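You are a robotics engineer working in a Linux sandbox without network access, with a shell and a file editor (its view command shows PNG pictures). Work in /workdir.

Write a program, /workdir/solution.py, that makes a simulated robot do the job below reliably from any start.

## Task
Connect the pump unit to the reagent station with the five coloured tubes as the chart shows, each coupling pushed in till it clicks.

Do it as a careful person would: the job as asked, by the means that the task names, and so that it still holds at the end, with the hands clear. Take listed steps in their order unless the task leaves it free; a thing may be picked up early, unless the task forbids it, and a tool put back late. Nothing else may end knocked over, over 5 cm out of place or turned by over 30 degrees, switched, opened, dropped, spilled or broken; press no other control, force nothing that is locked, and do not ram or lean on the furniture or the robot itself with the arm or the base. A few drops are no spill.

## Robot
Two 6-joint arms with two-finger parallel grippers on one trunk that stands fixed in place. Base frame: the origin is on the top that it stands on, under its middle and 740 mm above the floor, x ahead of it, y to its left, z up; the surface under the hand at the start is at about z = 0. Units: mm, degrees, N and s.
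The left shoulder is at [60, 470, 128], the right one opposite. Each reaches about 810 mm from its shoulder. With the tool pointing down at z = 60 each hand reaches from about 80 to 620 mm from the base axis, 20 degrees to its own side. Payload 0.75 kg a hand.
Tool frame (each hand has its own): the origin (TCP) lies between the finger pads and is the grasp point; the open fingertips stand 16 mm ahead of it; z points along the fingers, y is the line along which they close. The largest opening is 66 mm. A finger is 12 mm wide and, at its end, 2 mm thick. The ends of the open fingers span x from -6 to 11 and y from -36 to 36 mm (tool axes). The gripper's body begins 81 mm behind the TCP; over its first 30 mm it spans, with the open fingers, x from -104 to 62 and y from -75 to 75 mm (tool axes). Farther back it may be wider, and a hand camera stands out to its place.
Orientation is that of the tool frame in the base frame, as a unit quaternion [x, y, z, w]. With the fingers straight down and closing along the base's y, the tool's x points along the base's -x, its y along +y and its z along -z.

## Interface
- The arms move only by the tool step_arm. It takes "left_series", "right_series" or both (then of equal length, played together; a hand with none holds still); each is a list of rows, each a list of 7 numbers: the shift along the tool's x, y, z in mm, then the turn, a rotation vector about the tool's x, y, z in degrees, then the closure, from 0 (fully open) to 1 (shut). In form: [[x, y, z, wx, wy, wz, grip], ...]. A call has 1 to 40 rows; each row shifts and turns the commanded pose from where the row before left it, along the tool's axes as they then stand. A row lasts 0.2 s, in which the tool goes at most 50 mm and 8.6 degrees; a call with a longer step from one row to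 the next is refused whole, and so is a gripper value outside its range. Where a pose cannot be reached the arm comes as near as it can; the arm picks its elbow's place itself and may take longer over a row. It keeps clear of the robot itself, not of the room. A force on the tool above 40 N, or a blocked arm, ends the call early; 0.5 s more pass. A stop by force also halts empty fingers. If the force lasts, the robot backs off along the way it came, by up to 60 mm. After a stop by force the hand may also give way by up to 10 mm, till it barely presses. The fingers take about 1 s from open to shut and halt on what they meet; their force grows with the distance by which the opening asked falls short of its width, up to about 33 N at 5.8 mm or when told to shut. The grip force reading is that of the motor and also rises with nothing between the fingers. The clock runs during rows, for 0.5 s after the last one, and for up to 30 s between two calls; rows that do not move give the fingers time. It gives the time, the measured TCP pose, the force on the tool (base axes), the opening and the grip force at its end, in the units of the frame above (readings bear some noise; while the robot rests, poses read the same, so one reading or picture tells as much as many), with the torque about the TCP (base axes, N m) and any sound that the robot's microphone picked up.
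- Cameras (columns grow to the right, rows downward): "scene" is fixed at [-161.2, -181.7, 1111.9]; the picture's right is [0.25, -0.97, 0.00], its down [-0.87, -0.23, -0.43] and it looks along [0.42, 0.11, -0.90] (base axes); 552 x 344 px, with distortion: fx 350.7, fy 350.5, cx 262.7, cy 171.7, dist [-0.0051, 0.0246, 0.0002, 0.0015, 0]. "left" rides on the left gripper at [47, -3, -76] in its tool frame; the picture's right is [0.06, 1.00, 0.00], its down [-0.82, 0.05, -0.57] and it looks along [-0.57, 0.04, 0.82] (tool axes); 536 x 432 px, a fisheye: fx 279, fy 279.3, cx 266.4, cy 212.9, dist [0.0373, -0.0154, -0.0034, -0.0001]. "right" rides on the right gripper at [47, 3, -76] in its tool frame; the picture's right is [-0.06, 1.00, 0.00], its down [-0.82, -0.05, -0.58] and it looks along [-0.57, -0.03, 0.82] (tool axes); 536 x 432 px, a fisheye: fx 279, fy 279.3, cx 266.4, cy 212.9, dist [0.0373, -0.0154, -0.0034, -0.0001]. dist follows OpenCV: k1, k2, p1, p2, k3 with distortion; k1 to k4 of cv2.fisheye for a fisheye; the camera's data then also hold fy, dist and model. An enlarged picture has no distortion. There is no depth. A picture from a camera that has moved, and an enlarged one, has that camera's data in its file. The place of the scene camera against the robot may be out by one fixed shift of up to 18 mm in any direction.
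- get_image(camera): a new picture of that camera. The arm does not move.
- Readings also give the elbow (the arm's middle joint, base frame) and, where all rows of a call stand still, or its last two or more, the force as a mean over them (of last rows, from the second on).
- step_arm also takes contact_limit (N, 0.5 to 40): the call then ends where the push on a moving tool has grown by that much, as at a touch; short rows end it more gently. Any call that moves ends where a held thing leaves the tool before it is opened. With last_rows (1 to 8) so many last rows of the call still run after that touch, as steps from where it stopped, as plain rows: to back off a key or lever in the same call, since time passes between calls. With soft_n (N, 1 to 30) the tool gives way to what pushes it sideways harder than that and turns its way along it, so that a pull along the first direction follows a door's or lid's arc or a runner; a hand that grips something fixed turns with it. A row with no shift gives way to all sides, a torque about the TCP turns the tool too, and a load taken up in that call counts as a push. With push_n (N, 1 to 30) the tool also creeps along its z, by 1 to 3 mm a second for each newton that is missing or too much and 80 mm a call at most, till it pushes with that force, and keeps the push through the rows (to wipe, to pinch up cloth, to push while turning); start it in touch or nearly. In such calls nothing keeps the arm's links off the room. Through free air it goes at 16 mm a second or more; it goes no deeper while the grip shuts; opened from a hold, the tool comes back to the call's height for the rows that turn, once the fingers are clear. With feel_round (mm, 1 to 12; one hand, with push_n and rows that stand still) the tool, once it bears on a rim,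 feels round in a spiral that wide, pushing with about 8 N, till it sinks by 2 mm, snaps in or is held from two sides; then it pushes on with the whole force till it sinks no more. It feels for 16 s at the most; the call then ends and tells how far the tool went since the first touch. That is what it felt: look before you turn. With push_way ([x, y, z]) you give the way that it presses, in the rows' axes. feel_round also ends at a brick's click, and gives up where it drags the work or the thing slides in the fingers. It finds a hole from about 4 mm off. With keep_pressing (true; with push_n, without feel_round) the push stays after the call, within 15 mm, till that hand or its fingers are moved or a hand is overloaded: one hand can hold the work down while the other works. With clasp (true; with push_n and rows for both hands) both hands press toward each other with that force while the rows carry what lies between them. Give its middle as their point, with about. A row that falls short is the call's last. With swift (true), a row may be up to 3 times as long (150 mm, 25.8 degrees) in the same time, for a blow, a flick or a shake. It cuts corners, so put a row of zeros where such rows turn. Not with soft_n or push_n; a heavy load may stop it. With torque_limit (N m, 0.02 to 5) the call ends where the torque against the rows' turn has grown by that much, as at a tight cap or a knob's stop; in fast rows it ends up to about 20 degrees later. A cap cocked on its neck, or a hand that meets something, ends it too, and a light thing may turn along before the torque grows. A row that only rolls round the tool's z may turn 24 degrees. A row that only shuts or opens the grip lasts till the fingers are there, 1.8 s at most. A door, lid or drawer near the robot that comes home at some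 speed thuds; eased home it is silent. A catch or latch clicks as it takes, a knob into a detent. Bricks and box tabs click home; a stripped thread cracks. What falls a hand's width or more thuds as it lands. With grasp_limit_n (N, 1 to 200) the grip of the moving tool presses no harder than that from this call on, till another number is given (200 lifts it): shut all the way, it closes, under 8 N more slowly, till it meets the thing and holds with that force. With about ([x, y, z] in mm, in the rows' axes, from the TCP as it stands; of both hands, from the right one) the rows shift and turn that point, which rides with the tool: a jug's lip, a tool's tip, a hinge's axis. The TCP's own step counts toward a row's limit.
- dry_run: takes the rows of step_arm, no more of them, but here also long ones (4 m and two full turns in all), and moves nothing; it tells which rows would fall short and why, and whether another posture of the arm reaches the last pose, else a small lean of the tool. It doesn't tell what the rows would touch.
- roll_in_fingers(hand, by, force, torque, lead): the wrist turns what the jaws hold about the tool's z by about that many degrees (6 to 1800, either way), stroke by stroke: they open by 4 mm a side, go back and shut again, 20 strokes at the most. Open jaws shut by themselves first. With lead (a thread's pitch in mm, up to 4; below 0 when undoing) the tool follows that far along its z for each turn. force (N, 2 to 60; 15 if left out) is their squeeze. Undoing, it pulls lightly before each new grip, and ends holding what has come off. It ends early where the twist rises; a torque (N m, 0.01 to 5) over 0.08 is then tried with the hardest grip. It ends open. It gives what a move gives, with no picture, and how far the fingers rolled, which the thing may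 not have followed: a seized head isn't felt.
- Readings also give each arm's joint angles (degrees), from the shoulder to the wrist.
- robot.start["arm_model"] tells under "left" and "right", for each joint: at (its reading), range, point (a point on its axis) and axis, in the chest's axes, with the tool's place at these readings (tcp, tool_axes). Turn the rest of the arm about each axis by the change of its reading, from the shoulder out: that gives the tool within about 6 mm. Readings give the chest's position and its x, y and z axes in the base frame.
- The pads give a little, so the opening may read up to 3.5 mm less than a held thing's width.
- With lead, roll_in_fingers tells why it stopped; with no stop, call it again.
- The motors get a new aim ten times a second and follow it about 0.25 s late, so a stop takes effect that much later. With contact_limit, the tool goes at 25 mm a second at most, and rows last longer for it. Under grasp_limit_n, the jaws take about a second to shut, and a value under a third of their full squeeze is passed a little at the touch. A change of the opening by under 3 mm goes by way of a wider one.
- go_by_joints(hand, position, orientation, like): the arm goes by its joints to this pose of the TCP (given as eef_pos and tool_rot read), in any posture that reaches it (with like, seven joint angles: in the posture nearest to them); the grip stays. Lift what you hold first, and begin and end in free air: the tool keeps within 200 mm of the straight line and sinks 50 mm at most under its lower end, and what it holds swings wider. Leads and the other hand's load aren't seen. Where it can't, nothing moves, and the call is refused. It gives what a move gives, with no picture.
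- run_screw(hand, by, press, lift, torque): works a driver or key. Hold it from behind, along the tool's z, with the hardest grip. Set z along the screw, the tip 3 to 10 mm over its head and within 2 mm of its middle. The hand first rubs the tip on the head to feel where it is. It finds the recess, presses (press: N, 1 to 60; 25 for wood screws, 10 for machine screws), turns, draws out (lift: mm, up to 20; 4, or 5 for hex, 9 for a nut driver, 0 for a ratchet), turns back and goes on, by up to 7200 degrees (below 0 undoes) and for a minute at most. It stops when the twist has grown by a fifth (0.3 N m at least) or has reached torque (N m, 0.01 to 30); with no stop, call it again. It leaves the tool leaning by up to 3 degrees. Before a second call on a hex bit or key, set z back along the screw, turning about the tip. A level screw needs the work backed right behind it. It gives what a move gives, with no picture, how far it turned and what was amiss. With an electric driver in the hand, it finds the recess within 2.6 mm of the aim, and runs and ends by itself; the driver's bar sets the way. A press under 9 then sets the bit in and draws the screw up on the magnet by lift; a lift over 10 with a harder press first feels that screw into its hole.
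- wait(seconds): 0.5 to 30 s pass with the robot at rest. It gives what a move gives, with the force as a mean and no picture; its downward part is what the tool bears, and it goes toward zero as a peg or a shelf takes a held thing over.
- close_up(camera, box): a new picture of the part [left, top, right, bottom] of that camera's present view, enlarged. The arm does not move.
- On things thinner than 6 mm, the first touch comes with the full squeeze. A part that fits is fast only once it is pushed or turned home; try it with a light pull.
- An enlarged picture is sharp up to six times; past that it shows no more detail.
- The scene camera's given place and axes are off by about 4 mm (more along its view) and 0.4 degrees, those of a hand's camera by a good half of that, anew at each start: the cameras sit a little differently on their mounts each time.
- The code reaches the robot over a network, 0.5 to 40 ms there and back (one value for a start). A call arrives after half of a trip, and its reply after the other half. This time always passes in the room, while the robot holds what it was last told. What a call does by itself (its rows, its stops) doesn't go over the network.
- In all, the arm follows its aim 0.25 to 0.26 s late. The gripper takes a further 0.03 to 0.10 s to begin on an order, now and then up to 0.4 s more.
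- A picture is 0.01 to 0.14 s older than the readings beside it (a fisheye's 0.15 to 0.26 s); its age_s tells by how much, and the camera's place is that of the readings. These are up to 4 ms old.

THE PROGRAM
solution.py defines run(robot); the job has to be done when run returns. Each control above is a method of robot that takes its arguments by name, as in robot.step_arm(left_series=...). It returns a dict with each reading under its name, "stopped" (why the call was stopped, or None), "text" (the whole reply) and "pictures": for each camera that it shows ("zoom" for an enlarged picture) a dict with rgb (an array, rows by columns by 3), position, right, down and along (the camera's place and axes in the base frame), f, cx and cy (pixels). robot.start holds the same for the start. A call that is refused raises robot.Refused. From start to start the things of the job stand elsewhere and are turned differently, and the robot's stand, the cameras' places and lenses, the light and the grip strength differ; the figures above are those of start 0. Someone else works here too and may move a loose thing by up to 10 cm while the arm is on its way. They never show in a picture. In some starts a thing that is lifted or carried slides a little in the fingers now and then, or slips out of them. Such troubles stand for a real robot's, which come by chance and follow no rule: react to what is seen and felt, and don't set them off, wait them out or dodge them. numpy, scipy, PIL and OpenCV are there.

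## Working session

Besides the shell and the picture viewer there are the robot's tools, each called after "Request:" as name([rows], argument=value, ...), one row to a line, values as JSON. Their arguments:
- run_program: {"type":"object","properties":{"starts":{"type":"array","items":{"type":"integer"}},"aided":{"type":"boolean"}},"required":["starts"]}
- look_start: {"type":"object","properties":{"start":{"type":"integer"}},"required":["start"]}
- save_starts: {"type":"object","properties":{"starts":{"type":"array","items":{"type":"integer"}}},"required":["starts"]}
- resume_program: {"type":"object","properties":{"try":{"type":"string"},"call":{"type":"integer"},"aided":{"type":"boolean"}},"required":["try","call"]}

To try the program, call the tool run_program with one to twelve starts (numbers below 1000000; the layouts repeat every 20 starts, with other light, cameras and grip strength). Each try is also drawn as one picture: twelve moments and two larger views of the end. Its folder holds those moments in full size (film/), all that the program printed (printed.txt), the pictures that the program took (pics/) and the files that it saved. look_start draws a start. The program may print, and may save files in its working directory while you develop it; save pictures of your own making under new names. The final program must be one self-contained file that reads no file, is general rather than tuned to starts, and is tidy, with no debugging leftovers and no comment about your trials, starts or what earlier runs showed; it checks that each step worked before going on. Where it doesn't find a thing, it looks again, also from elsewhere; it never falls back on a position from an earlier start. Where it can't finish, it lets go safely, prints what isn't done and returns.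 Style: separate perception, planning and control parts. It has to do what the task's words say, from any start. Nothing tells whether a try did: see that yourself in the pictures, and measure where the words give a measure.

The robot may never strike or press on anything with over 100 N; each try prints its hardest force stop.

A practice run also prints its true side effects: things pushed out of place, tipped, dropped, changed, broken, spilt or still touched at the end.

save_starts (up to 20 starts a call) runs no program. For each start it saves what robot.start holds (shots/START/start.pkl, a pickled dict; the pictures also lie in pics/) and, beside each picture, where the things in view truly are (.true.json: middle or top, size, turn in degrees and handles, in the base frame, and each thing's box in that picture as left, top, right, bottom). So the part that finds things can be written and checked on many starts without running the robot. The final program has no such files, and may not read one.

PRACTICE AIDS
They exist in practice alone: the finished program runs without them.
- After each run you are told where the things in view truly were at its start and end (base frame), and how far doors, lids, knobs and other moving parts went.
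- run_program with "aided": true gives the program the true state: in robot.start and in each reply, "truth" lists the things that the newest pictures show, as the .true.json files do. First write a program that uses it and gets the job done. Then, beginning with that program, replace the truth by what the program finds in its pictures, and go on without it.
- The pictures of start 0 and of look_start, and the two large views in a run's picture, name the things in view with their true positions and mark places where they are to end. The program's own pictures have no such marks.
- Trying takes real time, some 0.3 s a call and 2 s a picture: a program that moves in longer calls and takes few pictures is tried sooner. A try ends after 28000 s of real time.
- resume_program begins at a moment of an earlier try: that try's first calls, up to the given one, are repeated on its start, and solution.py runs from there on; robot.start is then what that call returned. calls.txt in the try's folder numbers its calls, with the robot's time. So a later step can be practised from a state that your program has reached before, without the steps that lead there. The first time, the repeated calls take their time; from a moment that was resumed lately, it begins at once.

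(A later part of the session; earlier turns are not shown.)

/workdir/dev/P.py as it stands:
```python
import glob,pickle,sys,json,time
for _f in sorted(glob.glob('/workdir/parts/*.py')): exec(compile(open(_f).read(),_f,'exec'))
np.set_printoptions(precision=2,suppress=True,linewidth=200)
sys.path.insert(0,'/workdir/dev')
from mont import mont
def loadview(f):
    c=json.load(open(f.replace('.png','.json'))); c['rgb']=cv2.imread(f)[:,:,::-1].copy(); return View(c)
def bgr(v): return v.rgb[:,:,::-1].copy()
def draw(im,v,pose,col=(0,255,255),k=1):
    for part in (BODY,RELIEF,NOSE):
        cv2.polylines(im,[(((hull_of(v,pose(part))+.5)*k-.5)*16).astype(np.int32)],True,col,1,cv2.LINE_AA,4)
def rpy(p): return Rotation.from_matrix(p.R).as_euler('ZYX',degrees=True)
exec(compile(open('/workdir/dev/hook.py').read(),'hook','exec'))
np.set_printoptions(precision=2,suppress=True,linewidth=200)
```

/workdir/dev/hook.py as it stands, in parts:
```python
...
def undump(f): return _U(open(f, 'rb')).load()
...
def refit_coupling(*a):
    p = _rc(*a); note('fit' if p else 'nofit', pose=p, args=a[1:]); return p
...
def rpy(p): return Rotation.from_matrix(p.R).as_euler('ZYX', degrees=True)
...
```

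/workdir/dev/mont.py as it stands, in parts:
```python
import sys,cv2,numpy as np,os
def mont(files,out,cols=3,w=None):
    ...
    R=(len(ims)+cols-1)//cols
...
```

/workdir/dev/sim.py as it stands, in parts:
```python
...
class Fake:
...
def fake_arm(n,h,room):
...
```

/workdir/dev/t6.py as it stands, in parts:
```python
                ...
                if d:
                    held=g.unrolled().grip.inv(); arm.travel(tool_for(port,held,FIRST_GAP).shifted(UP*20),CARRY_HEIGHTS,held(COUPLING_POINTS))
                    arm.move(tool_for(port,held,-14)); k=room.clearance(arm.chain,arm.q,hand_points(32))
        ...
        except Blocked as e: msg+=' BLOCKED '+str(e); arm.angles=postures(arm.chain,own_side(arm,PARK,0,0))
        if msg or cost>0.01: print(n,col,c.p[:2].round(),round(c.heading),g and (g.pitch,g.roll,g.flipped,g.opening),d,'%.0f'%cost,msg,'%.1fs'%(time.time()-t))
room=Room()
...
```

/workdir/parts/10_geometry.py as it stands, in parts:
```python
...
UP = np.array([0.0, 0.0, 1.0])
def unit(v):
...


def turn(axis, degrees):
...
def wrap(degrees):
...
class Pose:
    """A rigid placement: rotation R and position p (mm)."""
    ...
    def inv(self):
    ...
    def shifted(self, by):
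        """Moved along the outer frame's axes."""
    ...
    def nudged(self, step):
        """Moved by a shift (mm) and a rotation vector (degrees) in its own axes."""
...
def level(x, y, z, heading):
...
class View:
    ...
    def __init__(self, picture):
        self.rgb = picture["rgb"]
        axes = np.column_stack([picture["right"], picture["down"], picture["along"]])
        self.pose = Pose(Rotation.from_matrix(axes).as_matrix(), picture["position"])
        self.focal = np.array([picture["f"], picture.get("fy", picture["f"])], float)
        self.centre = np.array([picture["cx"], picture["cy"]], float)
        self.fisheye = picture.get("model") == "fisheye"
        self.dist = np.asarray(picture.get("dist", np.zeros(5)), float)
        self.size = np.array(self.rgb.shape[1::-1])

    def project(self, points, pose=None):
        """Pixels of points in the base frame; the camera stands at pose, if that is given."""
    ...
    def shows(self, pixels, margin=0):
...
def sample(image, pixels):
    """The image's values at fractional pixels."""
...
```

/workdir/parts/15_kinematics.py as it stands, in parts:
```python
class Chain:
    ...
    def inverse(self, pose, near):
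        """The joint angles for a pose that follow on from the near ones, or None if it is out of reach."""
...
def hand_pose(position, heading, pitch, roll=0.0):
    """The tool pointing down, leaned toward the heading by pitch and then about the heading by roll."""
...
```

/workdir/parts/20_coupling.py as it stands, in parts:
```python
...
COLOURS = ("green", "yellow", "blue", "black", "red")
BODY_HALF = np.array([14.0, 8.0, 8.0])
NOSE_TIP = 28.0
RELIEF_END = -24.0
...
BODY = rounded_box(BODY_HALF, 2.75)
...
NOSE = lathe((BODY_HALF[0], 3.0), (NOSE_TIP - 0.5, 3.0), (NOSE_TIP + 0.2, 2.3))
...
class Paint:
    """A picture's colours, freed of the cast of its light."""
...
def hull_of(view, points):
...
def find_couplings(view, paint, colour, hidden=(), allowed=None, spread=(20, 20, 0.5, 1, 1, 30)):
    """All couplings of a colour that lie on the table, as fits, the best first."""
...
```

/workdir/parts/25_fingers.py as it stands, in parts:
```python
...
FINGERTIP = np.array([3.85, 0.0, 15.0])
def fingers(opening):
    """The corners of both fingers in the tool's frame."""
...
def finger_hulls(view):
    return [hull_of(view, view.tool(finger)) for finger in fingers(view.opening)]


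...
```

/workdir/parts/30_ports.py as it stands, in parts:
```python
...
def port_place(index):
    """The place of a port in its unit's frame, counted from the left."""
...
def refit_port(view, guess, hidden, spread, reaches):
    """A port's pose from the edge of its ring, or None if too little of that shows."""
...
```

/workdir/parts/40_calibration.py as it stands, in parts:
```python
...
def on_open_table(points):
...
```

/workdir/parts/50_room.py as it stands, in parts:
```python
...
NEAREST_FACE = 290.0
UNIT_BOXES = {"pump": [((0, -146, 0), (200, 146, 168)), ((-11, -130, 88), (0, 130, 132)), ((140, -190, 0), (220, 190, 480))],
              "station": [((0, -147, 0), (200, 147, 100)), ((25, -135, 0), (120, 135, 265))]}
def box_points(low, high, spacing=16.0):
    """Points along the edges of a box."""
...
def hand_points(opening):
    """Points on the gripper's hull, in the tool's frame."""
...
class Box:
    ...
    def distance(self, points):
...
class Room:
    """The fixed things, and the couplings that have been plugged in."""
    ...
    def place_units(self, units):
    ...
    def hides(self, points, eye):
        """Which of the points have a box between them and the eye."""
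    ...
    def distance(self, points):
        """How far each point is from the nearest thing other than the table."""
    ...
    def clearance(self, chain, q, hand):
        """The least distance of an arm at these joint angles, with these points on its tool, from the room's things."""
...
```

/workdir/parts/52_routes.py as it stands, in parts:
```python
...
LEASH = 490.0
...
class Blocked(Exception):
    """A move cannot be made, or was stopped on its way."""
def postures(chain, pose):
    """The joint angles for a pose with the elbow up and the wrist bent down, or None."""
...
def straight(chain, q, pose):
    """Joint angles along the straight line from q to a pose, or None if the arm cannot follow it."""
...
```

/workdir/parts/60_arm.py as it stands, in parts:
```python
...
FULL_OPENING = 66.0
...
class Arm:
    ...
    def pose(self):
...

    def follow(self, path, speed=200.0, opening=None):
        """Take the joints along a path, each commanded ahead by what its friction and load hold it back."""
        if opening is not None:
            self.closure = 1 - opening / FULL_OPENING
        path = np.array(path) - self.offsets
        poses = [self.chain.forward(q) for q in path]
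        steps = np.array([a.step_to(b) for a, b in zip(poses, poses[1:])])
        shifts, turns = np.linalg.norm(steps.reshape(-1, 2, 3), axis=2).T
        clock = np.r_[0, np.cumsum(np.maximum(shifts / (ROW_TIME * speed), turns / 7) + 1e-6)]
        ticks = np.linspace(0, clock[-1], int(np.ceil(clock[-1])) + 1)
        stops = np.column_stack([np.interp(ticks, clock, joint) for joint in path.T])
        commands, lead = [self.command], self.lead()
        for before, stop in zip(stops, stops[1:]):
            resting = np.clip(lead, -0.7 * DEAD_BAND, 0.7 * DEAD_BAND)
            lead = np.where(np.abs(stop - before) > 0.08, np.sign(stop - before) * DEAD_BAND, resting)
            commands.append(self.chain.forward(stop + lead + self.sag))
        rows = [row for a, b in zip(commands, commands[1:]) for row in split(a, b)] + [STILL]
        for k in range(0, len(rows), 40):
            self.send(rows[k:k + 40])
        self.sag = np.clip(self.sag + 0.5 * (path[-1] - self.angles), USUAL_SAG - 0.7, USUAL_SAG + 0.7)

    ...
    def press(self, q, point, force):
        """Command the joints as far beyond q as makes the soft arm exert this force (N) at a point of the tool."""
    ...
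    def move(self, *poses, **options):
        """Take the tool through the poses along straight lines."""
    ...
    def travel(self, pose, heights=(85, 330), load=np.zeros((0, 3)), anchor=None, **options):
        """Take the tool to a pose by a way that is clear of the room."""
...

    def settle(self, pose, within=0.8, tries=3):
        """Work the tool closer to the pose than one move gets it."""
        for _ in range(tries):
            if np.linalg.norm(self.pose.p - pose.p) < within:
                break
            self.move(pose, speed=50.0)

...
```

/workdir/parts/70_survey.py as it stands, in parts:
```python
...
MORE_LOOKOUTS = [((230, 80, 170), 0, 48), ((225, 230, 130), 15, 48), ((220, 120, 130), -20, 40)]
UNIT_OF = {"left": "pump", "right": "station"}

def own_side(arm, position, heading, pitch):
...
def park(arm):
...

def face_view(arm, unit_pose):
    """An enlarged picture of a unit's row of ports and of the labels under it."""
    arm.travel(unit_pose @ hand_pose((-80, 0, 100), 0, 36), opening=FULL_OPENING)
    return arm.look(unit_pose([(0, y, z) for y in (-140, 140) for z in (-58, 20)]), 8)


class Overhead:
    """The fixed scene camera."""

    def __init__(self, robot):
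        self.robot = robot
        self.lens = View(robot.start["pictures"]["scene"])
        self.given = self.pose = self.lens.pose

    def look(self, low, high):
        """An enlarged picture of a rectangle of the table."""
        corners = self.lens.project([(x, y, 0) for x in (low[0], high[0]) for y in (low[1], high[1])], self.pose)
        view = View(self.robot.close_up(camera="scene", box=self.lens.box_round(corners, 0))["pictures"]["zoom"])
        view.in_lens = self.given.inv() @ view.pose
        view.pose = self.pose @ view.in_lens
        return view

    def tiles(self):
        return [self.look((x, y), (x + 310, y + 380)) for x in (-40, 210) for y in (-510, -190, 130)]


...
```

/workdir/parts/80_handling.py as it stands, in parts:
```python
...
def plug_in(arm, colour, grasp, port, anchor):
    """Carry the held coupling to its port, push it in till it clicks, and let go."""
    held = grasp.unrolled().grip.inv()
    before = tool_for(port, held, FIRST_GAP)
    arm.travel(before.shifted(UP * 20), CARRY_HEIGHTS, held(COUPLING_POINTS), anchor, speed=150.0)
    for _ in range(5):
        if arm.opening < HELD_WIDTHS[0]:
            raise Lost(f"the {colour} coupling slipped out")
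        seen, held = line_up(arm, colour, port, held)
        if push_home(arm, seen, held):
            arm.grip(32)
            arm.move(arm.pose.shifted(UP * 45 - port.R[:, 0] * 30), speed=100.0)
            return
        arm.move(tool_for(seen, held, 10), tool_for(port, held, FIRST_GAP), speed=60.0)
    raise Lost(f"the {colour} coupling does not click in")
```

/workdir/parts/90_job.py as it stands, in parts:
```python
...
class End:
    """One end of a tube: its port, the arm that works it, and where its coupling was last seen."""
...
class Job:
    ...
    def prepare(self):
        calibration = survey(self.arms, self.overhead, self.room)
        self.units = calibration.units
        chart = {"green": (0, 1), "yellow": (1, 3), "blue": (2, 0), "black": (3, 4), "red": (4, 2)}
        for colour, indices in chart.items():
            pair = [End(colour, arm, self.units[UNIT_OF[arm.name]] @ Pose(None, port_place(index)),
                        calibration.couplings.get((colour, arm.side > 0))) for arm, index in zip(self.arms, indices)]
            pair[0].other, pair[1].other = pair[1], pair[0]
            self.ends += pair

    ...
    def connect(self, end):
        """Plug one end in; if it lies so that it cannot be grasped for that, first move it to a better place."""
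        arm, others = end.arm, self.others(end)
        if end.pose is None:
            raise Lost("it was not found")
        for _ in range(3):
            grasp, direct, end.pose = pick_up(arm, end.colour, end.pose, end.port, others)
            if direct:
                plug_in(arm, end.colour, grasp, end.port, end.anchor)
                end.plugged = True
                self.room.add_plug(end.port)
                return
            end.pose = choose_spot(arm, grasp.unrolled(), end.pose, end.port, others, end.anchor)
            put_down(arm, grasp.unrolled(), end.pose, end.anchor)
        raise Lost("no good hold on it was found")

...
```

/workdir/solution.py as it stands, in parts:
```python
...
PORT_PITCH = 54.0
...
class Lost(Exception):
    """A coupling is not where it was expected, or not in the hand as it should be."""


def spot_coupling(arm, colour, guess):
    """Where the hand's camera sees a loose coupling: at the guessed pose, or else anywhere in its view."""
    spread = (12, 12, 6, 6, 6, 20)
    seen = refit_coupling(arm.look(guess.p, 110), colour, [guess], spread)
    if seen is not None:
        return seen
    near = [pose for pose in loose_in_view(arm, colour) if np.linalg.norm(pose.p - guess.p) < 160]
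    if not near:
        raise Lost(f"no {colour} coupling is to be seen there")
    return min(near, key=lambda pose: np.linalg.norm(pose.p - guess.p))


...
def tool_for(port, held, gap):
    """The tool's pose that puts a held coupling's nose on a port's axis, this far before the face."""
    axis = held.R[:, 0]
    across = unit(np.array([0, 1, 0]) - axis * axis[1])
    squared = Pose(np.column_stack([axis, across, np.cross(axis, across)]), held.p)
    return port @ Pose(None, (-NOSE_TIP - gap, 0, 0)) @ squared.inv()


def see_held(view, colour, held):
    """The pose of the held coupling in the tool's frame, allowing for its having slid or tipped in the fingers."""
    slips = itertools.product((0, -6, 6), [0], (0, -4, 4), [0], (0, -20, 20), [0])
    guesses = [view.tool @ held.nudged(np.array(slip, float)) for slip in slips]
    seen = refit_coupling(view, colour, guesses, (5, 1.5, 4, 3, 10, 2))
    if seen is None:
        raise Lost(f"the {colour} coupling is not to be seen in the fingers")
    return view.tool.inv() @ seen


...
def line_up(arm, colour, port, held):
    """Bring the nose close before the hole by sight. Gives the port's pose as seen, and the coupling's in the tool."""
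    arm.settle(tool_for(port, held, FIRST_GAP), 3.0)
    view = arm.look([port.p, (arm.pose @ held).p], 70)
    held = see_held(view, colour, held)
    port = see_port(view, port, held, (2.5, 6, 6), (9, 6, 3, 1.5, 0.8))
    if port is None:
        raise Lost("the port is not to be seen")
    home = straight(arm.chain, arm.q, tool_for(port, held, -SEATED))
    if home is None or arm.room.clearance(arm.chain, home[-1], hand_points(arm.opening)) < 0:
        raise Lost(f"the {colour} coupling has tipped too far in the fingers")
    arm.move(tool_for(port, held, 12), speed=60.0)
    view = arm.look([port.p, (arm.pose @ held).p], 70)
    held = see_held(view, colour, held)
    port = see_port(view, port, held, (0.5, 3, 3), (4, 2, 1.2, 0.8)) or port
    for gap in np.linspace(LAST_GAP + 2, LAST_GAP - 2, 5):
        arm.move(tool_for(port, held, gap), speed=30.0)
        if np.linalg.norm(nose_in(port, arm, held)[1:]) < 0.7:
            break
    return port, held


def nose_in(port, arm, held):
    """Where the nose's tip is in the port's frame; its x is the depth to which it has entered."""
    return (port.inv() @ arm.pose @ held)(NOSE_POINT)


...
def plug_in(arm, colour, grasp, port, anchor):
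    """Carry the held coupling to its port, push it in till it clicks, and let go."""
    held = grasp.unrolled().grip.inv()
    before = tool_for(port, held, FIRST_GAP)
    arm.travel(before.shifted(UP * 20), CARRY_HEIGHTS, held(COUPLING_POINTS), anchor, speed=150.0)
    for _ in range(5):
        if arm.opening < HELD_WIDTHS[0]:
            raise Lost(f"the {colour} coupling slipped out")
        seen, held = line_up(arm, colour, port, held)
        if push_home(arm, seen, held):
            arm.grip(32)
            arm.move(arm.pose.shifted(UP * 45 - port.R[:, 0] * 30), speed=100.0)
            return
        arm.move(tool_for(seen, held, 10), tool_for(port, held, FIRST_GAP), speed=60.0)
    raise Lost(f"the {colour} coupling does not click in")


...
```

View /workdir/v/a.png

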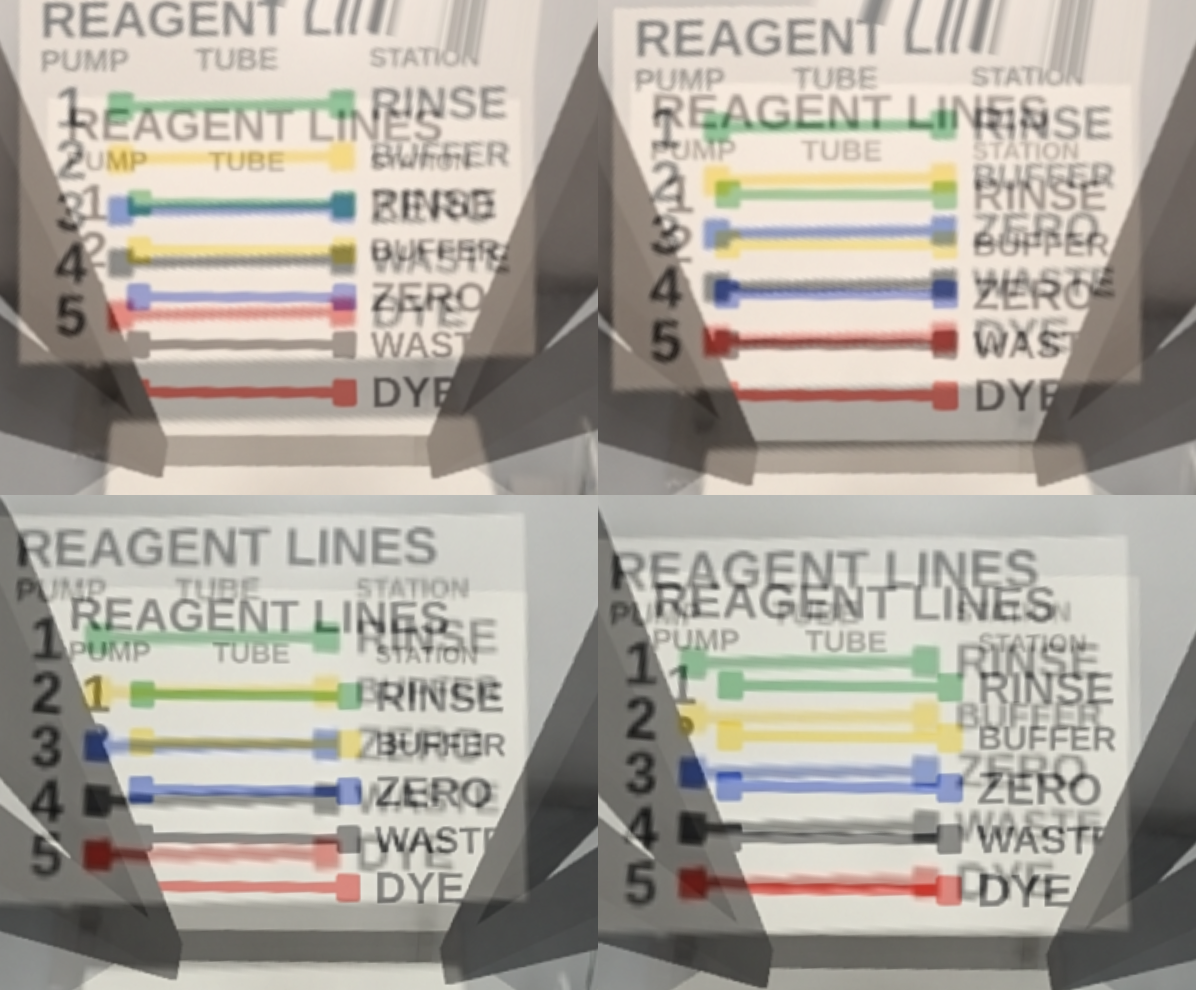

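```bash
cd /workdir; cat > parts/35_chart.py <<'E'
# ---------------------------------------------------------------- perception: the chart
# The chart stands behind the pump. Each row has a coloured bar with a port's number before it and a port's name after it.

CHART = Pose(turn("y", 17), (200, 0, 130))
CHART_HALF_WIDTH, CHART_HEIGHT = 240, 280
ON_THE_BARS = {"pump": 90, "station": 0}
LABEL_ROW = (-14, -58)
GRAIN = 2


def flatten(view, plane, lefts, heights):
    """An upright picture of a part of the plane x = 0 of a frame, with GRAIN pixels to the millimetre."""
    y, z = np.meshgrid(np.arange(*lefts, -1 / GRAIN), np.arange(*heights, -1 / GRAIN))
    return sample(view.rgb, view.project(plane(np.stack([0 * y, y, z], -1))))


def ink(rgb):
    """How much darker than the paper round it each pixel is, from 0 to 1."""
    value = cv2.GaussianBlur(rgb.max(2).astype(np.float32), (0, 0), 0.7)
    paper = cv2.morphologyEx(value, cv2.MORPH_CLOSE, np.ones((20 * GRAIN + 1, 20 * GRAIN + 1), np.uint8))
    return 1 - value / (paper + 1)


def writing_beside(sheet, paint, colour, column, way):
    """The writing next to the colour's bar, which crosses this column; way is -1 for its left end and 1 for its right."""
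    tint = paint.tint(colour)
    across = tint[:, column - 20 * GRAIN:column + 20 * GRAIN].min(1)
    ridge = across - np.maximum(np.roll(across, 10 * GRAIN), np.roll(across, -10 * GRAIN))
    row = int(np.argmax(cv2.blur(ridge[:, None], (1, 4 * GRAIN))))
    if ridge[row] < 0.3 or not 20 * GRAIN < row < len(tint) - 20 * GRAIN:
        return None
    along = tint[row - 3 * GRAIN:row + 3 * GRAIN, column::way].max(0)
    end = int(np.argmax(along < 0.4 * across[row]))
    strip = ink(sheet)[row - 19 * GRAIN:row + 19 * GRAIN, column::way][:, end + 3 * GRAIN:]
    marks = strip > 0.5 * np.percentile(strip[:, :40 * GRAIN], 98)
    filled = np.flatnonzero(marks.any(0))
    if len(filled) < 6 * GRAIN:
        return None
    last = filled[np.argmax(np.diff(filled, append=np.inf) > 12 * GRAIN)]
    rows = np.flatnonzero(marks[:, :last + 1].any(1))
    return strip[max(rows[0] - GRAIN, 0):rows[-1] + GRAIN, max(filled[0] - GRAIN, 0):last + GRAIN][:, ::way]


def resemblance(writing, label):
    """The best correlation of a writing, at any size that fills a good part of the label, with that label."""
    largest = min(np.divide(label.shape, writing.shape))
    sized = (cv2.resize(writing, None, fx=k, fy=k, interpolation=cv2.INTER_AREA) for k in np.geomspace(0.6, 0.98, 14) * largest)
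    return max(cv2.matchTemplate(label, template, cv2.TM_CCOEFF_NORMED).max() for template in sized)


def read_chart(name, chart_view, face_view, units):
    """Each colour's port on one unit, found by matching the chart's writing with the ports' labels; None if unclear."""
    sheet = flatten(chart_view, units["pump"] @ CHART, (CHART_HALF_WIDTH, -CHART_HALF_WIDTH), (CHART_HEIGHT, 0))
    column, paint = (CHART_HALF_WIDTH - ON_THE_BARS[name]) * GRAIN, Paint(sheet)
    writings = [writing_beside(sheet, paint, colour, column, -1 if name == "pump" else 1) for colour in COLOURS]
    if any(writing is None for writing in writings):
        return None
    half = 0.55 * PORT_PITCH
    labels = [ink(flatten(face_view, units[name], port_place(k)[1] + np.array([half, -half]), LABEL_ROW)) for k in range(5)]
    scores = np.array([[resemblance(writing, label) for label in labels] for writing in writings])
    best, second = sorted(itertools.permutations(range(5)), key=lambda order: -scores[range(5), order].sum())[:2]
    clear = np.median(scores[range(5), best]) > 0.7 and (scores[range(5), best] - scores[range(5), second]).sum() > 0.2
    return dict(zip(COLOURS, best)) if clear else None
E
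python3 - <<'E'
import re
p='/workdir/parts/70_survey.py'; s=open(p).read()
old=s[s.index("def face_view"):s.index("class Overhead")]
new='''def face_view(arm, unit_pose, aside=0):
    """An enlarged picture of a unit's row of ports and of the labels under it."""
    arm.travel(unit_pose @ hand_pose((-80, aside, 100), 0, 36), opening=FULL_OPENING)
    return arm.look(unit_pose([(0, y, z) for y in (-140, 140) for z in (-58, 20)]), 8)


def chart_view(arm, pump, heading):
    """An enlarged picture of the chart; the heading swings the fingers off one of its columns."""
    arm.travel(pump @ hand_pose((-80, 0, 190), heading, 44), opening=FULL_OPENING)
    return arm.look((pump @ CHART)([(0, y, z) for y in (-CHART_HALF_WIDTH, CHART_HALF_WIDTH) for z in (0, CHART_HEIGHT)]), 4)


def study_chart(arms, units, faces):
    """For each unit, the port that the chart gives each colour. What is unclear is looked at again from elsewhere."""
    chart = {}
    for arm in arms:
        name = UNIT_OF[arm.name]
        for heading, aside in CHART_LOOKS:
            if aside:
                park(arms[0])
                faces[name] = face_view(arm, units[name], aside)
                park(arm)
            chart[name] = read_chart(name, chart_view(arms[0], units["pump"], arm.side * heading), faces[name], units)
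            if chart[name]:
                break
        else:
            raise Blocked(f"the chart's column for the {name} could not be read")
    park(arms[0])
    return chart


'''
s=s.replace(old,new)
s=s.replace('UNIT_OF = {','CHART_LOOKS = [(14, 0), (19, 25), (10, -25)]\nUNIT_OF = {')
open(p,'w').write(s)

p='/workdir/parts/90_job.py'; s=open(p).read()
old=s[s.index('        chart = {"green"'):s.index("            pair[0].other")]
new='''        chart = study_chart(self.arms, self.units, calibration.faces)
        for colour in COLOURS:
            pair = [End(colour, arm, self.units[name] @ Pose(None, port_place(chart[name][colour])),
                        calibration.couplings.get((colour, arm.side > 0))) for arm, name in zip(self.arms, UNIT_OF.values())]
'''
s=s.replace(old,new); open(p,'w').write(s)

p='/workdir/parts/50_room.py'; s=open(p).read()
s=s.replace("((140, -190, 0), (220, 190, 480))","((180, -210, 0), (320, 210, 520))"); open(p,'w').write(s)
E
cat > dev/t9.py <<'E'
exec(open('/workdir/dev/P.py').read())
for n in (1,7,8):
    L=undump(f'runs/012_start{n}/log.pkl'); C=[e for e in L if e['kind']=='cal'][0]
    V=[e['view'] for e in L if e['kind']=='view'][-3:]
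    t=time.time()
    print(read_chart('pump',V[1],V[0],C['units']),read_chart('station',V[1],V[2],C['units']),time.time()-t)
E
python3 dev/t9.py
```

```text
None {'green': 1, 'yellow': 3, 'blue': 0, 'black': 4, 'red': 2} 0.7583713531494141
None {'green': 1, 'yellow': 3, 'blue': 0, 'black': 4, 'red': 2} 0.7210876941680908
None {'green': 1, 'yellow': 3, 'blue': 0, 'black': 4, 'red': 2} 0.6865310668945312
```

```bash
cd /workdir; cat > parts/54_grasps.py <<'E'
# ---------------------------------------------------------------- planning: grasps

HOVER = 55.0
BEST_PITCH = 38
LEAST_PLUG_PITCH = 30
ON_BODY, ON_RELIEF = -1.0, -21.0
SHIFT_COST = 25.0
COUPLING_LOW, COUPLING_HIGH = (RELIEF_END, -8, -8), (NOSE_TIP, 8, 8)


def upright(coupling):
    """The coupling's pose without any roll about its axis, and with its slope kept within bounds."""
    slope = np.clip(np.degrees(np.arcsin(coupling.R[2, 0])), -15, 15)
    return Pose(turn("z", coupling.heading) @ turn("y", -slope), coupling.p)


class Grasp:
    """A way to hold a coupling by the sides of its body or, where there is no room for that, of its strain relief.

    The fingers lean toward the nose by pitch and round the coupling's axis by roll; a flipped hand has its camera
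    over the nose. Only a hand that leans well toward the nose fits in front of a port."""

    def __init__(self, pitch, roll, flipped, opening, along=ON_BODY):
        self.pitch, self.roll, self.flipped, self.opening = pitch, roll, flipped, opening
        self.can_plug = pitch >= LEAST_PLUG_PITCH and not flipped and along == ON_BODY
        self.least_width = 12.0 if along == ON_BODY else 3.0
        self.hand = hand_points(opening)
        self.way_out = turn("x", roll) @ UP
        R = hand_pose((0, 0, 0), 0, pitch, roll).R @ turn("z", 180 * flipped)
        grip = Pose(R, np.array([along, 0, -0.5]) - R @ FINGERTIP)
        self.rise = max(0.0, 1 - BODY_HALF[2] - grip(self.hand)[:, 2].min())
        self.grip = grip.shifted(UP * self.rise)
        self.cost = (0.2 * abs(roll) + 0.1 * abs(pitch - BEST_PITCH) + 2 * flipped + 0.1 * (34 - opening) + self.rise
                     + SHIFT_COST * (not self.can_plug) + 10 * (along == ON_RELIEF))

    def at(self, coupling, height=0.0):
        return upright(coupling) @ self.grip.shifted(self.way_out * height)

    def held(self):
        """The coupling's pose in the tool's frame once the pads have squared it up."""
        return Grasp(self.pitch, 0, self.flipped, self.opening).grip.inv()


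def all_grasps():
    rolls = (0, 10, -10, 20, -20, 30, -30, 38, -38)
    ways = [*itertools.product((38, 30, 46, 15, 0, -15), rolls, (False, True), (34, 24)),
            *itertools.product((30, 15, 0), rolls, (False, True), (20, 15), [ON_RELIEF])]
    return sorted((grasp for grasp in itertools.starmap(Grasp, ways) if grasp.rise < 3), key=lambda grasp: grasp.cost)


GRASPS = all_grasps()


def approach(arm, grasp, coupling, margin):
    """The joint angles at the grasp, if the arm can come down to it with this clearance; else None."""
    if arm.room.distance(grasp.at(coupling)(grasp.hand)).min() < margin:
        return None
    above = postures(arm.chain, grasp.at(coupling, HOVER))
    way = above is not None and straight(arm.chain, above, grasp.at(coupling))
    return way[-1] if way and all(arm.room.clearance(arm.chain, q, grasp.hand) >= margin for q in way) else None


def turns_short_way(arm, q, grasp, coupling, port):
    """Whether the wrist can turn a coupling to its port without winding the tube round the hand."""
    there = postures(arm.chain, port @ Pose(None, (-50, 0, 0)) @ grasp.held().inv())
    if there is None:
        return False
    turned = arm.side * ((there[5] - q[5]) - (there[0] - q[0]))
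    return abs(turned - wrap(port.heading - coupling.heading)) < 150


def crowding(points, others, margin):
    """How far the points reach into this margin round the other couplings."""
    return sum(max(0.0, margin - Box(other, COUPLING_LOW, COUPLING_HIGH).distance(points).min()) for other in others)


def choose_grasp(arm, coupling, port, others):
    """The best grasp of a coupling, whether it can be plugged in from that grasp, and the cost of the choice."""
    best = (None, False, np.inf)
    for grasp in GRASPS:
        if grasp.cost >= best[2]:
            break
        q = approach(arm, grasp, coupling, -1.0)
        if q is not None:
            direct = grasp.can_plug and turns_short_way(arm, q, grasp, coupling, port)
            tight = max(0.0, 7 - arm.room.clearance(arm.chain, q, grasp.hand))
            cost = (grasp.cost + SHIFT_COST * (grasp.can_plug and not direct) + 0.7 * tight**2
                    + 3 * crowding(grasp.at(coupling)(grasp.hand), others, 4.0))
            if cost < best[2]:
                best = (grasp, direct, cost)
    return best


def choose_spot(arm, grasp, coupling, port, others, anchor):
    """A place near by to which this grasp can take a coupling, and where it can be grasped for plugging in."""
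    steps = np.arange(-180, 181, 20)
    moves = sorted(itertools.product(steps, steps, (0, -20, 20, -45, 45, -90, 90)), key=lambda m: np.hypot(*m[:2]) + abs(m[2]))
    easy, holding = GRASPS[0], arm.q
    for dx, dy, swing in moves:
        spot = level(coupling.p[0] + dx, coupling.p[1] + dy, BODY_HALF[2], coupling.heading + swing)
        if (anchor is not None and np.linalg.norm(spot.p - anchor) > LEASH) or arm.room.distance(spot.p) < 80:
            continue
        if crowding(spot(box_points((-45, -18, 0), (35, 18, 1), 9)), others, 8.0):
            continue
        q = approach(arm, easy, spot, 15.0)
        if q is not None and abs(q[5]) < 155 and turns_short_way(arm, q, easy, spot, port):
            down = approach(arm, grasp, spot, 8.0)
            if down is not None and abs(down[5] - holding[5]) < 150:
                return spot
    raise Blocked("no free place to put the coupling down")
E
sed -i 's/g.unrolled().grip.inv()/g.held()/; s/g.unrolled()/g/g; s/g.flipped,g.opening/g.flipped,g.opening,g.least_width/; s/if msg or cost>0.01/if "BLOCK" in msg or cost>33/' dev/t6.py
sed -i 's/held = grasp.unrolled().grip.inv()/held = grasp.held()/' parts/80_handling.py; sed -i 's/grasp.unrolled()/grasp/g' parts/90_job.py
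time python3 dev/t6.py | head -40
```

```text
0 green [ 296. -123.] -78 (15, 20, False, 15, 3.0) False 44  -> [ 216. -123.] -58 1.4s
0 black [268. 357.] 81 (38, -30, True, 24, 12.0) False 37  -> [228. 337.] 61 0.6s
0 red [295. 362.] 87 (-15, -20, True, 24, 12.0) False 72  -> [215. 202.] 67 2.4s
2 red [264. 185.] 88 (15, -30, True, 24, 12.0) False 38  -> [224. 185.] 68 0.2s
3 red [446. 222.] 90 (0, -38, True, 24, 12.0) False 49  -> [346. 222.] 90 0.2s
4 red [308. 208.] 91 (30, -30, True, 24, 12.0) False 37  -> [268. 188.] 71 0.2s
6 red [335. 310.] 83 (-15, -20, False, 24, 12.0) False 35  -> [275. 310.] 63 0.2s
7 red [ 346. -271.] -79 (15, 20, False, 15, 3.0) False 43  -> [ 266. -351.] -79 0.3s
7 black [346. 223.] 89 (0, -38, True, 24, 12.0) False 51  -> [266. 223.] 69 0.2s
8 red [332. 192.] 87 (0, -38, False, 24, 12.0) False 40  -> [232. 172.] 67 1.0s
10 red [374. 252.] 81 (15, -30, True, 24, 12.0) False 38  -> [314. 252.] 81 0.2s
11 red [291. 288.] 93 (0, -20, False, 34, 12.0) False 33  -> [271. 288.] 48 0.6s
((230, 150, 190), 0, 48) 48
((225, 50, 120), 20, 35) 32
((200, 150, 130), 70, 25) 25
((180, 290, 90), 90, 35) 35
((230, 80, 170), 0, 48) 28
((225, 230, 130), 15, 48) 45
((220, 120, 130), -20, 40) 48
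real	0m47.107s
user	0m46.662s
sys	0m0.163s
```

```bash
cd /workdir; cat > parts/80_handling.py <<'E'
# ---------------------------------------------------------------- skills: handling a coupling

WIDEST_HOLD = 17.0
CARRY_HEIGHTS = (70, 125)
SEATED = 14.0
FIRST_GAP, LAST_GAP = 30.0, 5.0
PUSHES = (8.0, 16.0, 24.0, 31.0, 37.0)
TEST_PULL = 10.0
AIMS = [(0, 0, 0), (0, 0, 0), (0, 1.2, 0), (0, -1.2, 0), (0, 0, -1.2), (0, 0, 1.2)]
NOSE_POINT = np.array([NOSE_TIP, 0.0, 0.0])
COUPLING_POINTS = box_points(COUPLING_LOW, COUPLING_HIGH)


class Lost(Exception):
    """A coupling is not where it was expected, or not in the hand as it should be."""


class Unseen(Lost):
    """A loose coupling does not show where it was expected."""


def in_plain_view(room, view):
    return lambda places: on_open_table(places) & ~room.hides(places, view.pose.p)


def loose_in_view(arm, colour):
    view = arm.look()
    allowed = in_plain_view(arm.room, view)
    fits = find_couplings(view, Paint(view.rgb), colour, finger_hulls(view), allowed, (20, 20, 5, 4, 4, 30))
    return [fit.pose for fit in fits if fit.pose.p[2] < 45]


def spot_coupling(arm, colour, guess):
    """Where the hand's camera sees a loose coupling: at the guessed pose, or else anywhere in its view."""
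    seen = refit_coupling(arm.look(guess.p, 110), colour, [guess], (12, 12, 6, 6, 6, 20))
    if seen is not None:
        return seen
    near = [pose for pose in loose_in_view(arm, colour) if np.linalg.norm(pose.p - guess.p) < 160]
    if not near:
        raise Unseen("it is not to be seen where it lay")
    return min(near, key=lambda pose: np.linalg.norm(pose.p - guess.p))


def search(arm, colour, face, wanted):
    """Look over the table from several places for a loose coupling whose pose is a wanted one."""
    for y, x in itertools.product((330, 150, -20), (face - 120, 140)):
        for heading, pitch in ((0, 0), (60, -15)):
            try:
                arm.travel(own_side(arm, (x, y, 150), heading, pitch), opening=FULL_OPENING)
            except Blocked:
                continue
            found = next(filter(wanted, loose_in_view(arm, colour)), None)
            if found:
                return found
    raise Lost("it was not found")


def differs(a, b, shift, degrees):
    return np.linalg.norm(a.p - b.p) > shift or abs(wrap(a.heading - b.heading)) > degrees


def close_on(arm, colour, grasp, coupling):
    """Come down on a coupling by sight from above it, and shut the fingers. Gives its pose."""
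    arm.move(grasp.at(coupling, 18), speed=90.0)
    seen = spot_coupling(arm, colour, coupling)
    if differs(coupling, seen, 8, 10):
        raise Lost("it has moved")
    arm.settle(grasp.at(seen, 18), 2.0)
    arm.move(grasp.at(seen), speed=50.0, touching=True)
    arm.settle(grasp.at(seen), 1.3, 2, touching=True)
    arm.grip(0)
    if arm.opening < grasp.least_width:
        raise Lost("the fingers missed it")
    return seen


def pick_up(arm, colour, coupling, port, others):
    """Grasp and lift a coupling. Gives the grasp, and whether it is fit for plugging in."""
    for _ in range(4):
        grasp, direct, _ = choose_grasp(arm, coupling, port, others)
        if grasp is None:
            raise Blocked("there is no way to grasp it")
        arm.travel(grasp.at(coupling, HOVER), opening=grasp.opening)
        planned, coupling = coupling, spot_coupling(arm, colour, coupling)
        if not differs(planned, coupling, 15, 12) and approach(arm, grasp, coupling, -2.0) is not None:
            break
    else:
        raise Lost("it does not keep its place")
    coupling = close_on(arm, colour, grasp, coupling)
    arm.move(grasp.at(coupling, HOVER), speed=100.0)
    if arm.opening < grasp.least_width:
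        raise Lost("it slipped out")
    return grasp, direct and arm.opening < WIDEST_HOLD


def put_down(arm, grasp, port, others, anchor):
    """Lay the held coupling down where it can be grasped well. Gives its pose."""
    spot = choose_spot(arm, grasp, arm.pose @ grasp.grip.inv(), port, others, anchor)
    arm.travel(grasp.at(spot, HOVER), CARRY_HEIGHTS, grasp.grip.inv()(COUPLING_POINTS), anchor, speed=130.0)
    arm.move(grasp.at(spot, 4), speed=70.0, touching=True)
    arm.grip(30)
    arm.move(grasp.at(spot, HOVER), speed=120.0)
    return spot


def tool_for(port, held, gap):
    """The tool's pose that puts a held coupling's nose on a port's axis, this far before the face."""
    axis = held.R[:, 0]
    across = unit(np.array([0, 1, 0]) - axis * axis[1])
    squared = Pose(np.column_stack([axis, across, np.cross(axis, across)]), held.p)
    return port @ Pose(None, (-NOSE_TIP - gap, 0, 0)) @ squared.inv()


def see_held(view, colour, held):
    """The pose of the held coupling in the tool's frame, allowing for its having slid or tipped in the fingers."""
    slips = itertools.product((0, -6, 6), [0], (0, -4, 4), [0], (0, -20, 20), [0])
    guesses = [view.tool @ held.nudged(np.array(slip, float)) for slip in slips]
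    seen = refit_coupling(view, colour, guesses, (5, 1.5, 4, 3, 10, 2))
    if seen is None:
        raise Lost("it is not to be seen in the fingers")
    return view.tool.inv() @ seen


def see_port(view, port, held, spread, reaches):
    hidden = finger_hulls(view) + [hull_of(view, (view.tool @ held)(part)) for part in (BODY, NOSE)]
    return refit_port(view, port, hidden, spread, reaches)


def line_up(arm, colour, port, held, aim):
    """Bring the nose close before the hole by sight. Gives the port's pose as seen, and the coupling's in the tool."""
    arm.settle(tool_for(port, held, FIRST_GAP), 3.0)
    view = arm.look([port.p, (arm.pose @ held).p], 70)
    held = see_held(view, colour, held)
    port = see_port(view, port, held, (2.5, 6, 6), (9, 6, 3, 1.5, 0.8))
    if port is None:
        raise Lost("its port is not to be seen")
    home = straight(arm.chain, arm.q, tool_for(port, held, -SEATED))
    if home is None or arm.room.clearance(arm.chain, home[-1], hand_points(arm.opening)) < 0:
        raise Lost("it has tipped too far in the fingers")
    arm.move(tool_for(port, held, 12), speed=60.0)
    view = arm.look([port.p, (arm.pose @ held).p], 70)
    held = see_held(view, colour, held)
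    port = (see_port(view, port, held, (0.5, 3, 3), (4, 2, 1.2, 0.8)) or port) @ Pose(None, aim)
    for gap in np.linspace(LAST_GAP + 2, LAST_GAP - 2, 5):
        arm.move(tool_for(port, held, gap), speed=30.0)
        if np.linalg.norm(nose_in(port, arm, held)[1:]) < 0.7:
            break
    return port, held


def nose_in(port, arm, held):
    """Where the nose's tip is in the port's frame; its x is the depth to which it has entered."""
    return (port.inv() @ arm.pose @ held)(NOSE_POINT)


def clicked(reply):
    return any(line.startswith("heard") and ("snap" in line or "click" in line) for line in reply["text"].splitlines())


def push_home(arm, port, held):
    """Push the coupling in with a growing force till it clicks, and try it with a light pull. Tells whether it is fast."""
    heard = False
    for force in PUSHES:
        depth = nose_in(port, arm, held)[0]
        if force > PUSHES[0] and depth < 2.5:
            return False
        q = arm.chain.inverse(arm.pose.shifted(port.R[:, 0] * min(5.0, SEATED - depth)), arm.q)
        heard = clicked(arm.press(q, port.p, port.R[:, 0] * force))
        if heard:
            break
    home, depth = arm.q, nose_in(port, arm, held)[0]
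    arm.press(home, port.p, -port.R[:, 0] * TEST_PULL)
    fast = nose_in(port, arm, held)[0] > depth - 2
    arm.press(home, port.p, np.zeros(3))
    return fast and (heard or depth > SEATED - 1.5)


def release(arm, port):
    arm.grip(32)
    arm.move(arm.pose.shifted(UP * 45 - port.R[:, 0] * 30), speed=100.0)


def plug_in(arm, colour, grasp, port, anchor):
    """Carry the held coupling to its port, push it in till it clicks, and let go."""
    held = grasp.held()
    before = tool_for(port, held, FIRST_GAP)
    arm.travel(before.shifted(UP * 20), CARRY_HEIGHTS, held(COUPLING_POINTS), anchor, speed=150.0)
    for aim in AIMS:
        if arm.opening < grasp.least_width:
            raise Lost("it slipped out")
        seen, held = line_up(arm, colour, port, held, aim)
        arm.move(tool_for(seen, held, -3), speed=25.0, touching=True)
        if push_home(arm, seen, held):
            return release(arm, port)
        arm.move(tool_for(seen, held, 10), tool_for(port, held, FIRST_GAP), speed=60.0)
    raise Lost("it does not click in")


def seat_of(port):
    return port @ Pose(None, (-BODY_HALF[0], 0, 0))


def see_in_port(view, colour, port):
    """The pose of a coupling that sits or sticks in a port, or None."""
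    guesses = [seat_of(port) @ Pose(None, (-out, 0, 0)) for out in (0, 6, 11)]
    return refit_coupling(view, colour, guesses, (6, 4, 4, 10, 2, 2))
E
python3 - <<'E'
p='/workdir/parts/60_arm.py'; s=open(p).read()
s=s.replace('def follow(self, path, speed=200.0, opening=None):\n        """Take the joints along a path, each commanded ahead by what its friction and load hold it back."""',
'''def follow(self, path, speed=200.0, opening=None, touching=False):
        """Take the joints along a path, each commanded ahead by what its friction and load hold it back.

        What is still missing at the end goes into the next move, unless the tool may be touching something."""''')
s=s.replace("        self.sag = np.clip(self.sag + 0.5","        if not touching:\n            self.sag = np.clip(self.sag + 0.5")
s=s.replace("def settle(self, pose, within=0.8, tries=3):","def settle(self, pose, within, tries=3, touching=False):").replace("self.move(pose, speed=50.0)","self.move(pose, speed=50.0, touching=touching)")
open(p,'w').write(s)
p='/workdir/parts/25_fingers.py'; s=open(p).read()
s=s.replace("    return [hull_of(view, view.tool(finger)) for finger in fingers(view.opening)]","    return [hull_of(view, view.tool(finger)) for finger in fingers(view.opening)] if view.tool else []")
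open(p,'w').write(s)
p='/workdir/parts/10_geometry.py'; s=open(p).read()
s=s.replace("        self.size = np.array(self.rgb.shape[1::-1])\n","        self.size = np.array(self.rgb.shape[1::-1])\n        self.tool = None\n")
open(p,'w').write(s)
E
cat > dev/t10.py <<'E'
exec(open('/workdir/dev/sim.py').read())
np.set_printoptions(precision=1,suppress=True,linewidth=200)
L=undump('runs/015_start1/log.pkl'); J=[e for e in L if e['kind']=='job'][0]
V=[e['view'] for e in L if e['kind']=='view'][-6:]
for v in V: v.tool=None
ims=[bgr(v) for v in V]
for col,arm,port,_ in J['ends']:
    for v,im in zip(V,ims):
        if v.shows(v.project(port.p),30):
            p=see_in_port(v,col,port); print(col,arm,p and (seat_of(port).inv()(p.p),rpy(p)))
            if p: draw(im,v,p)
mont(ims[3:],'v/a.png',3,500)
room=Room(); 
for face in (310,460):
  room.place_units({'pump':level(face,160,60,0),'station':level(face,-160,60,0)}); a=fake_arm(0,'left',room)
  for y, x in itertools.product((330, 150, -20), (face - 120, 140)):
        for heading, pitch in ((0, 0), (60, -15)):
            q=postures(a.chain,own_side(a,(x,y,150),heading,pitch)); print(None if q is None else round(room.clearance(a.chain,q,hand_points(66))),end=' ')
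  print()
E
python3 dev/t10.py
```

```text
green left (array([1.2, 4. , 2.9]), array([-1.5, -1.1, -1.6]))
green right (array([ 1.3, -0.4,  2.4]), array([-1. ,  0.1,  0.2]))
green right (array([ 1.5, -0.4,  2.2]), array([-1. , -0.1, -0.2]))
yellow left (array([1.4, 3.2, 4.3]), array([-0. ,  0.3, 11.4]))
yellow left (array([1. , 3.1, 4.1]), array([ -2.3,  -0.4, -13.9]))
yellow right (array([-0.8,  1.2,  7.6]), array([-0.1, -1.8,  5.7]))
blue left (array([1.5, 2.7, 3.2]), array([-1.6, -0.5,  0.5]))
blue right (array([1.2, 0.6, 4. ]), array([-0.6, -0.4,  1. ]))
blue right (array([1.6, 0.5, 3.3]), array([-0.5, -0.2,  0.9]))
black left (array([3.9, 1.3, 0.5]), array([-2.4,  1. , -8.7]))
black right (array([ 1.7, -0.7,  4.5]), array([ -0.3,  -0.1, -10.7]))
red left (array([2.9, 0.8, 0.9]), array([-2.2, -1.4, -7.6]))
red right (array([ 2.3, -1.4,  1.5]), array([-0.3,  0. , -5. ]))
-18 -3 -55 -48 66 58 71 66 33 57 31 30 
53 54 -55 -48 57 55 71 66 None 57 31 30 
```

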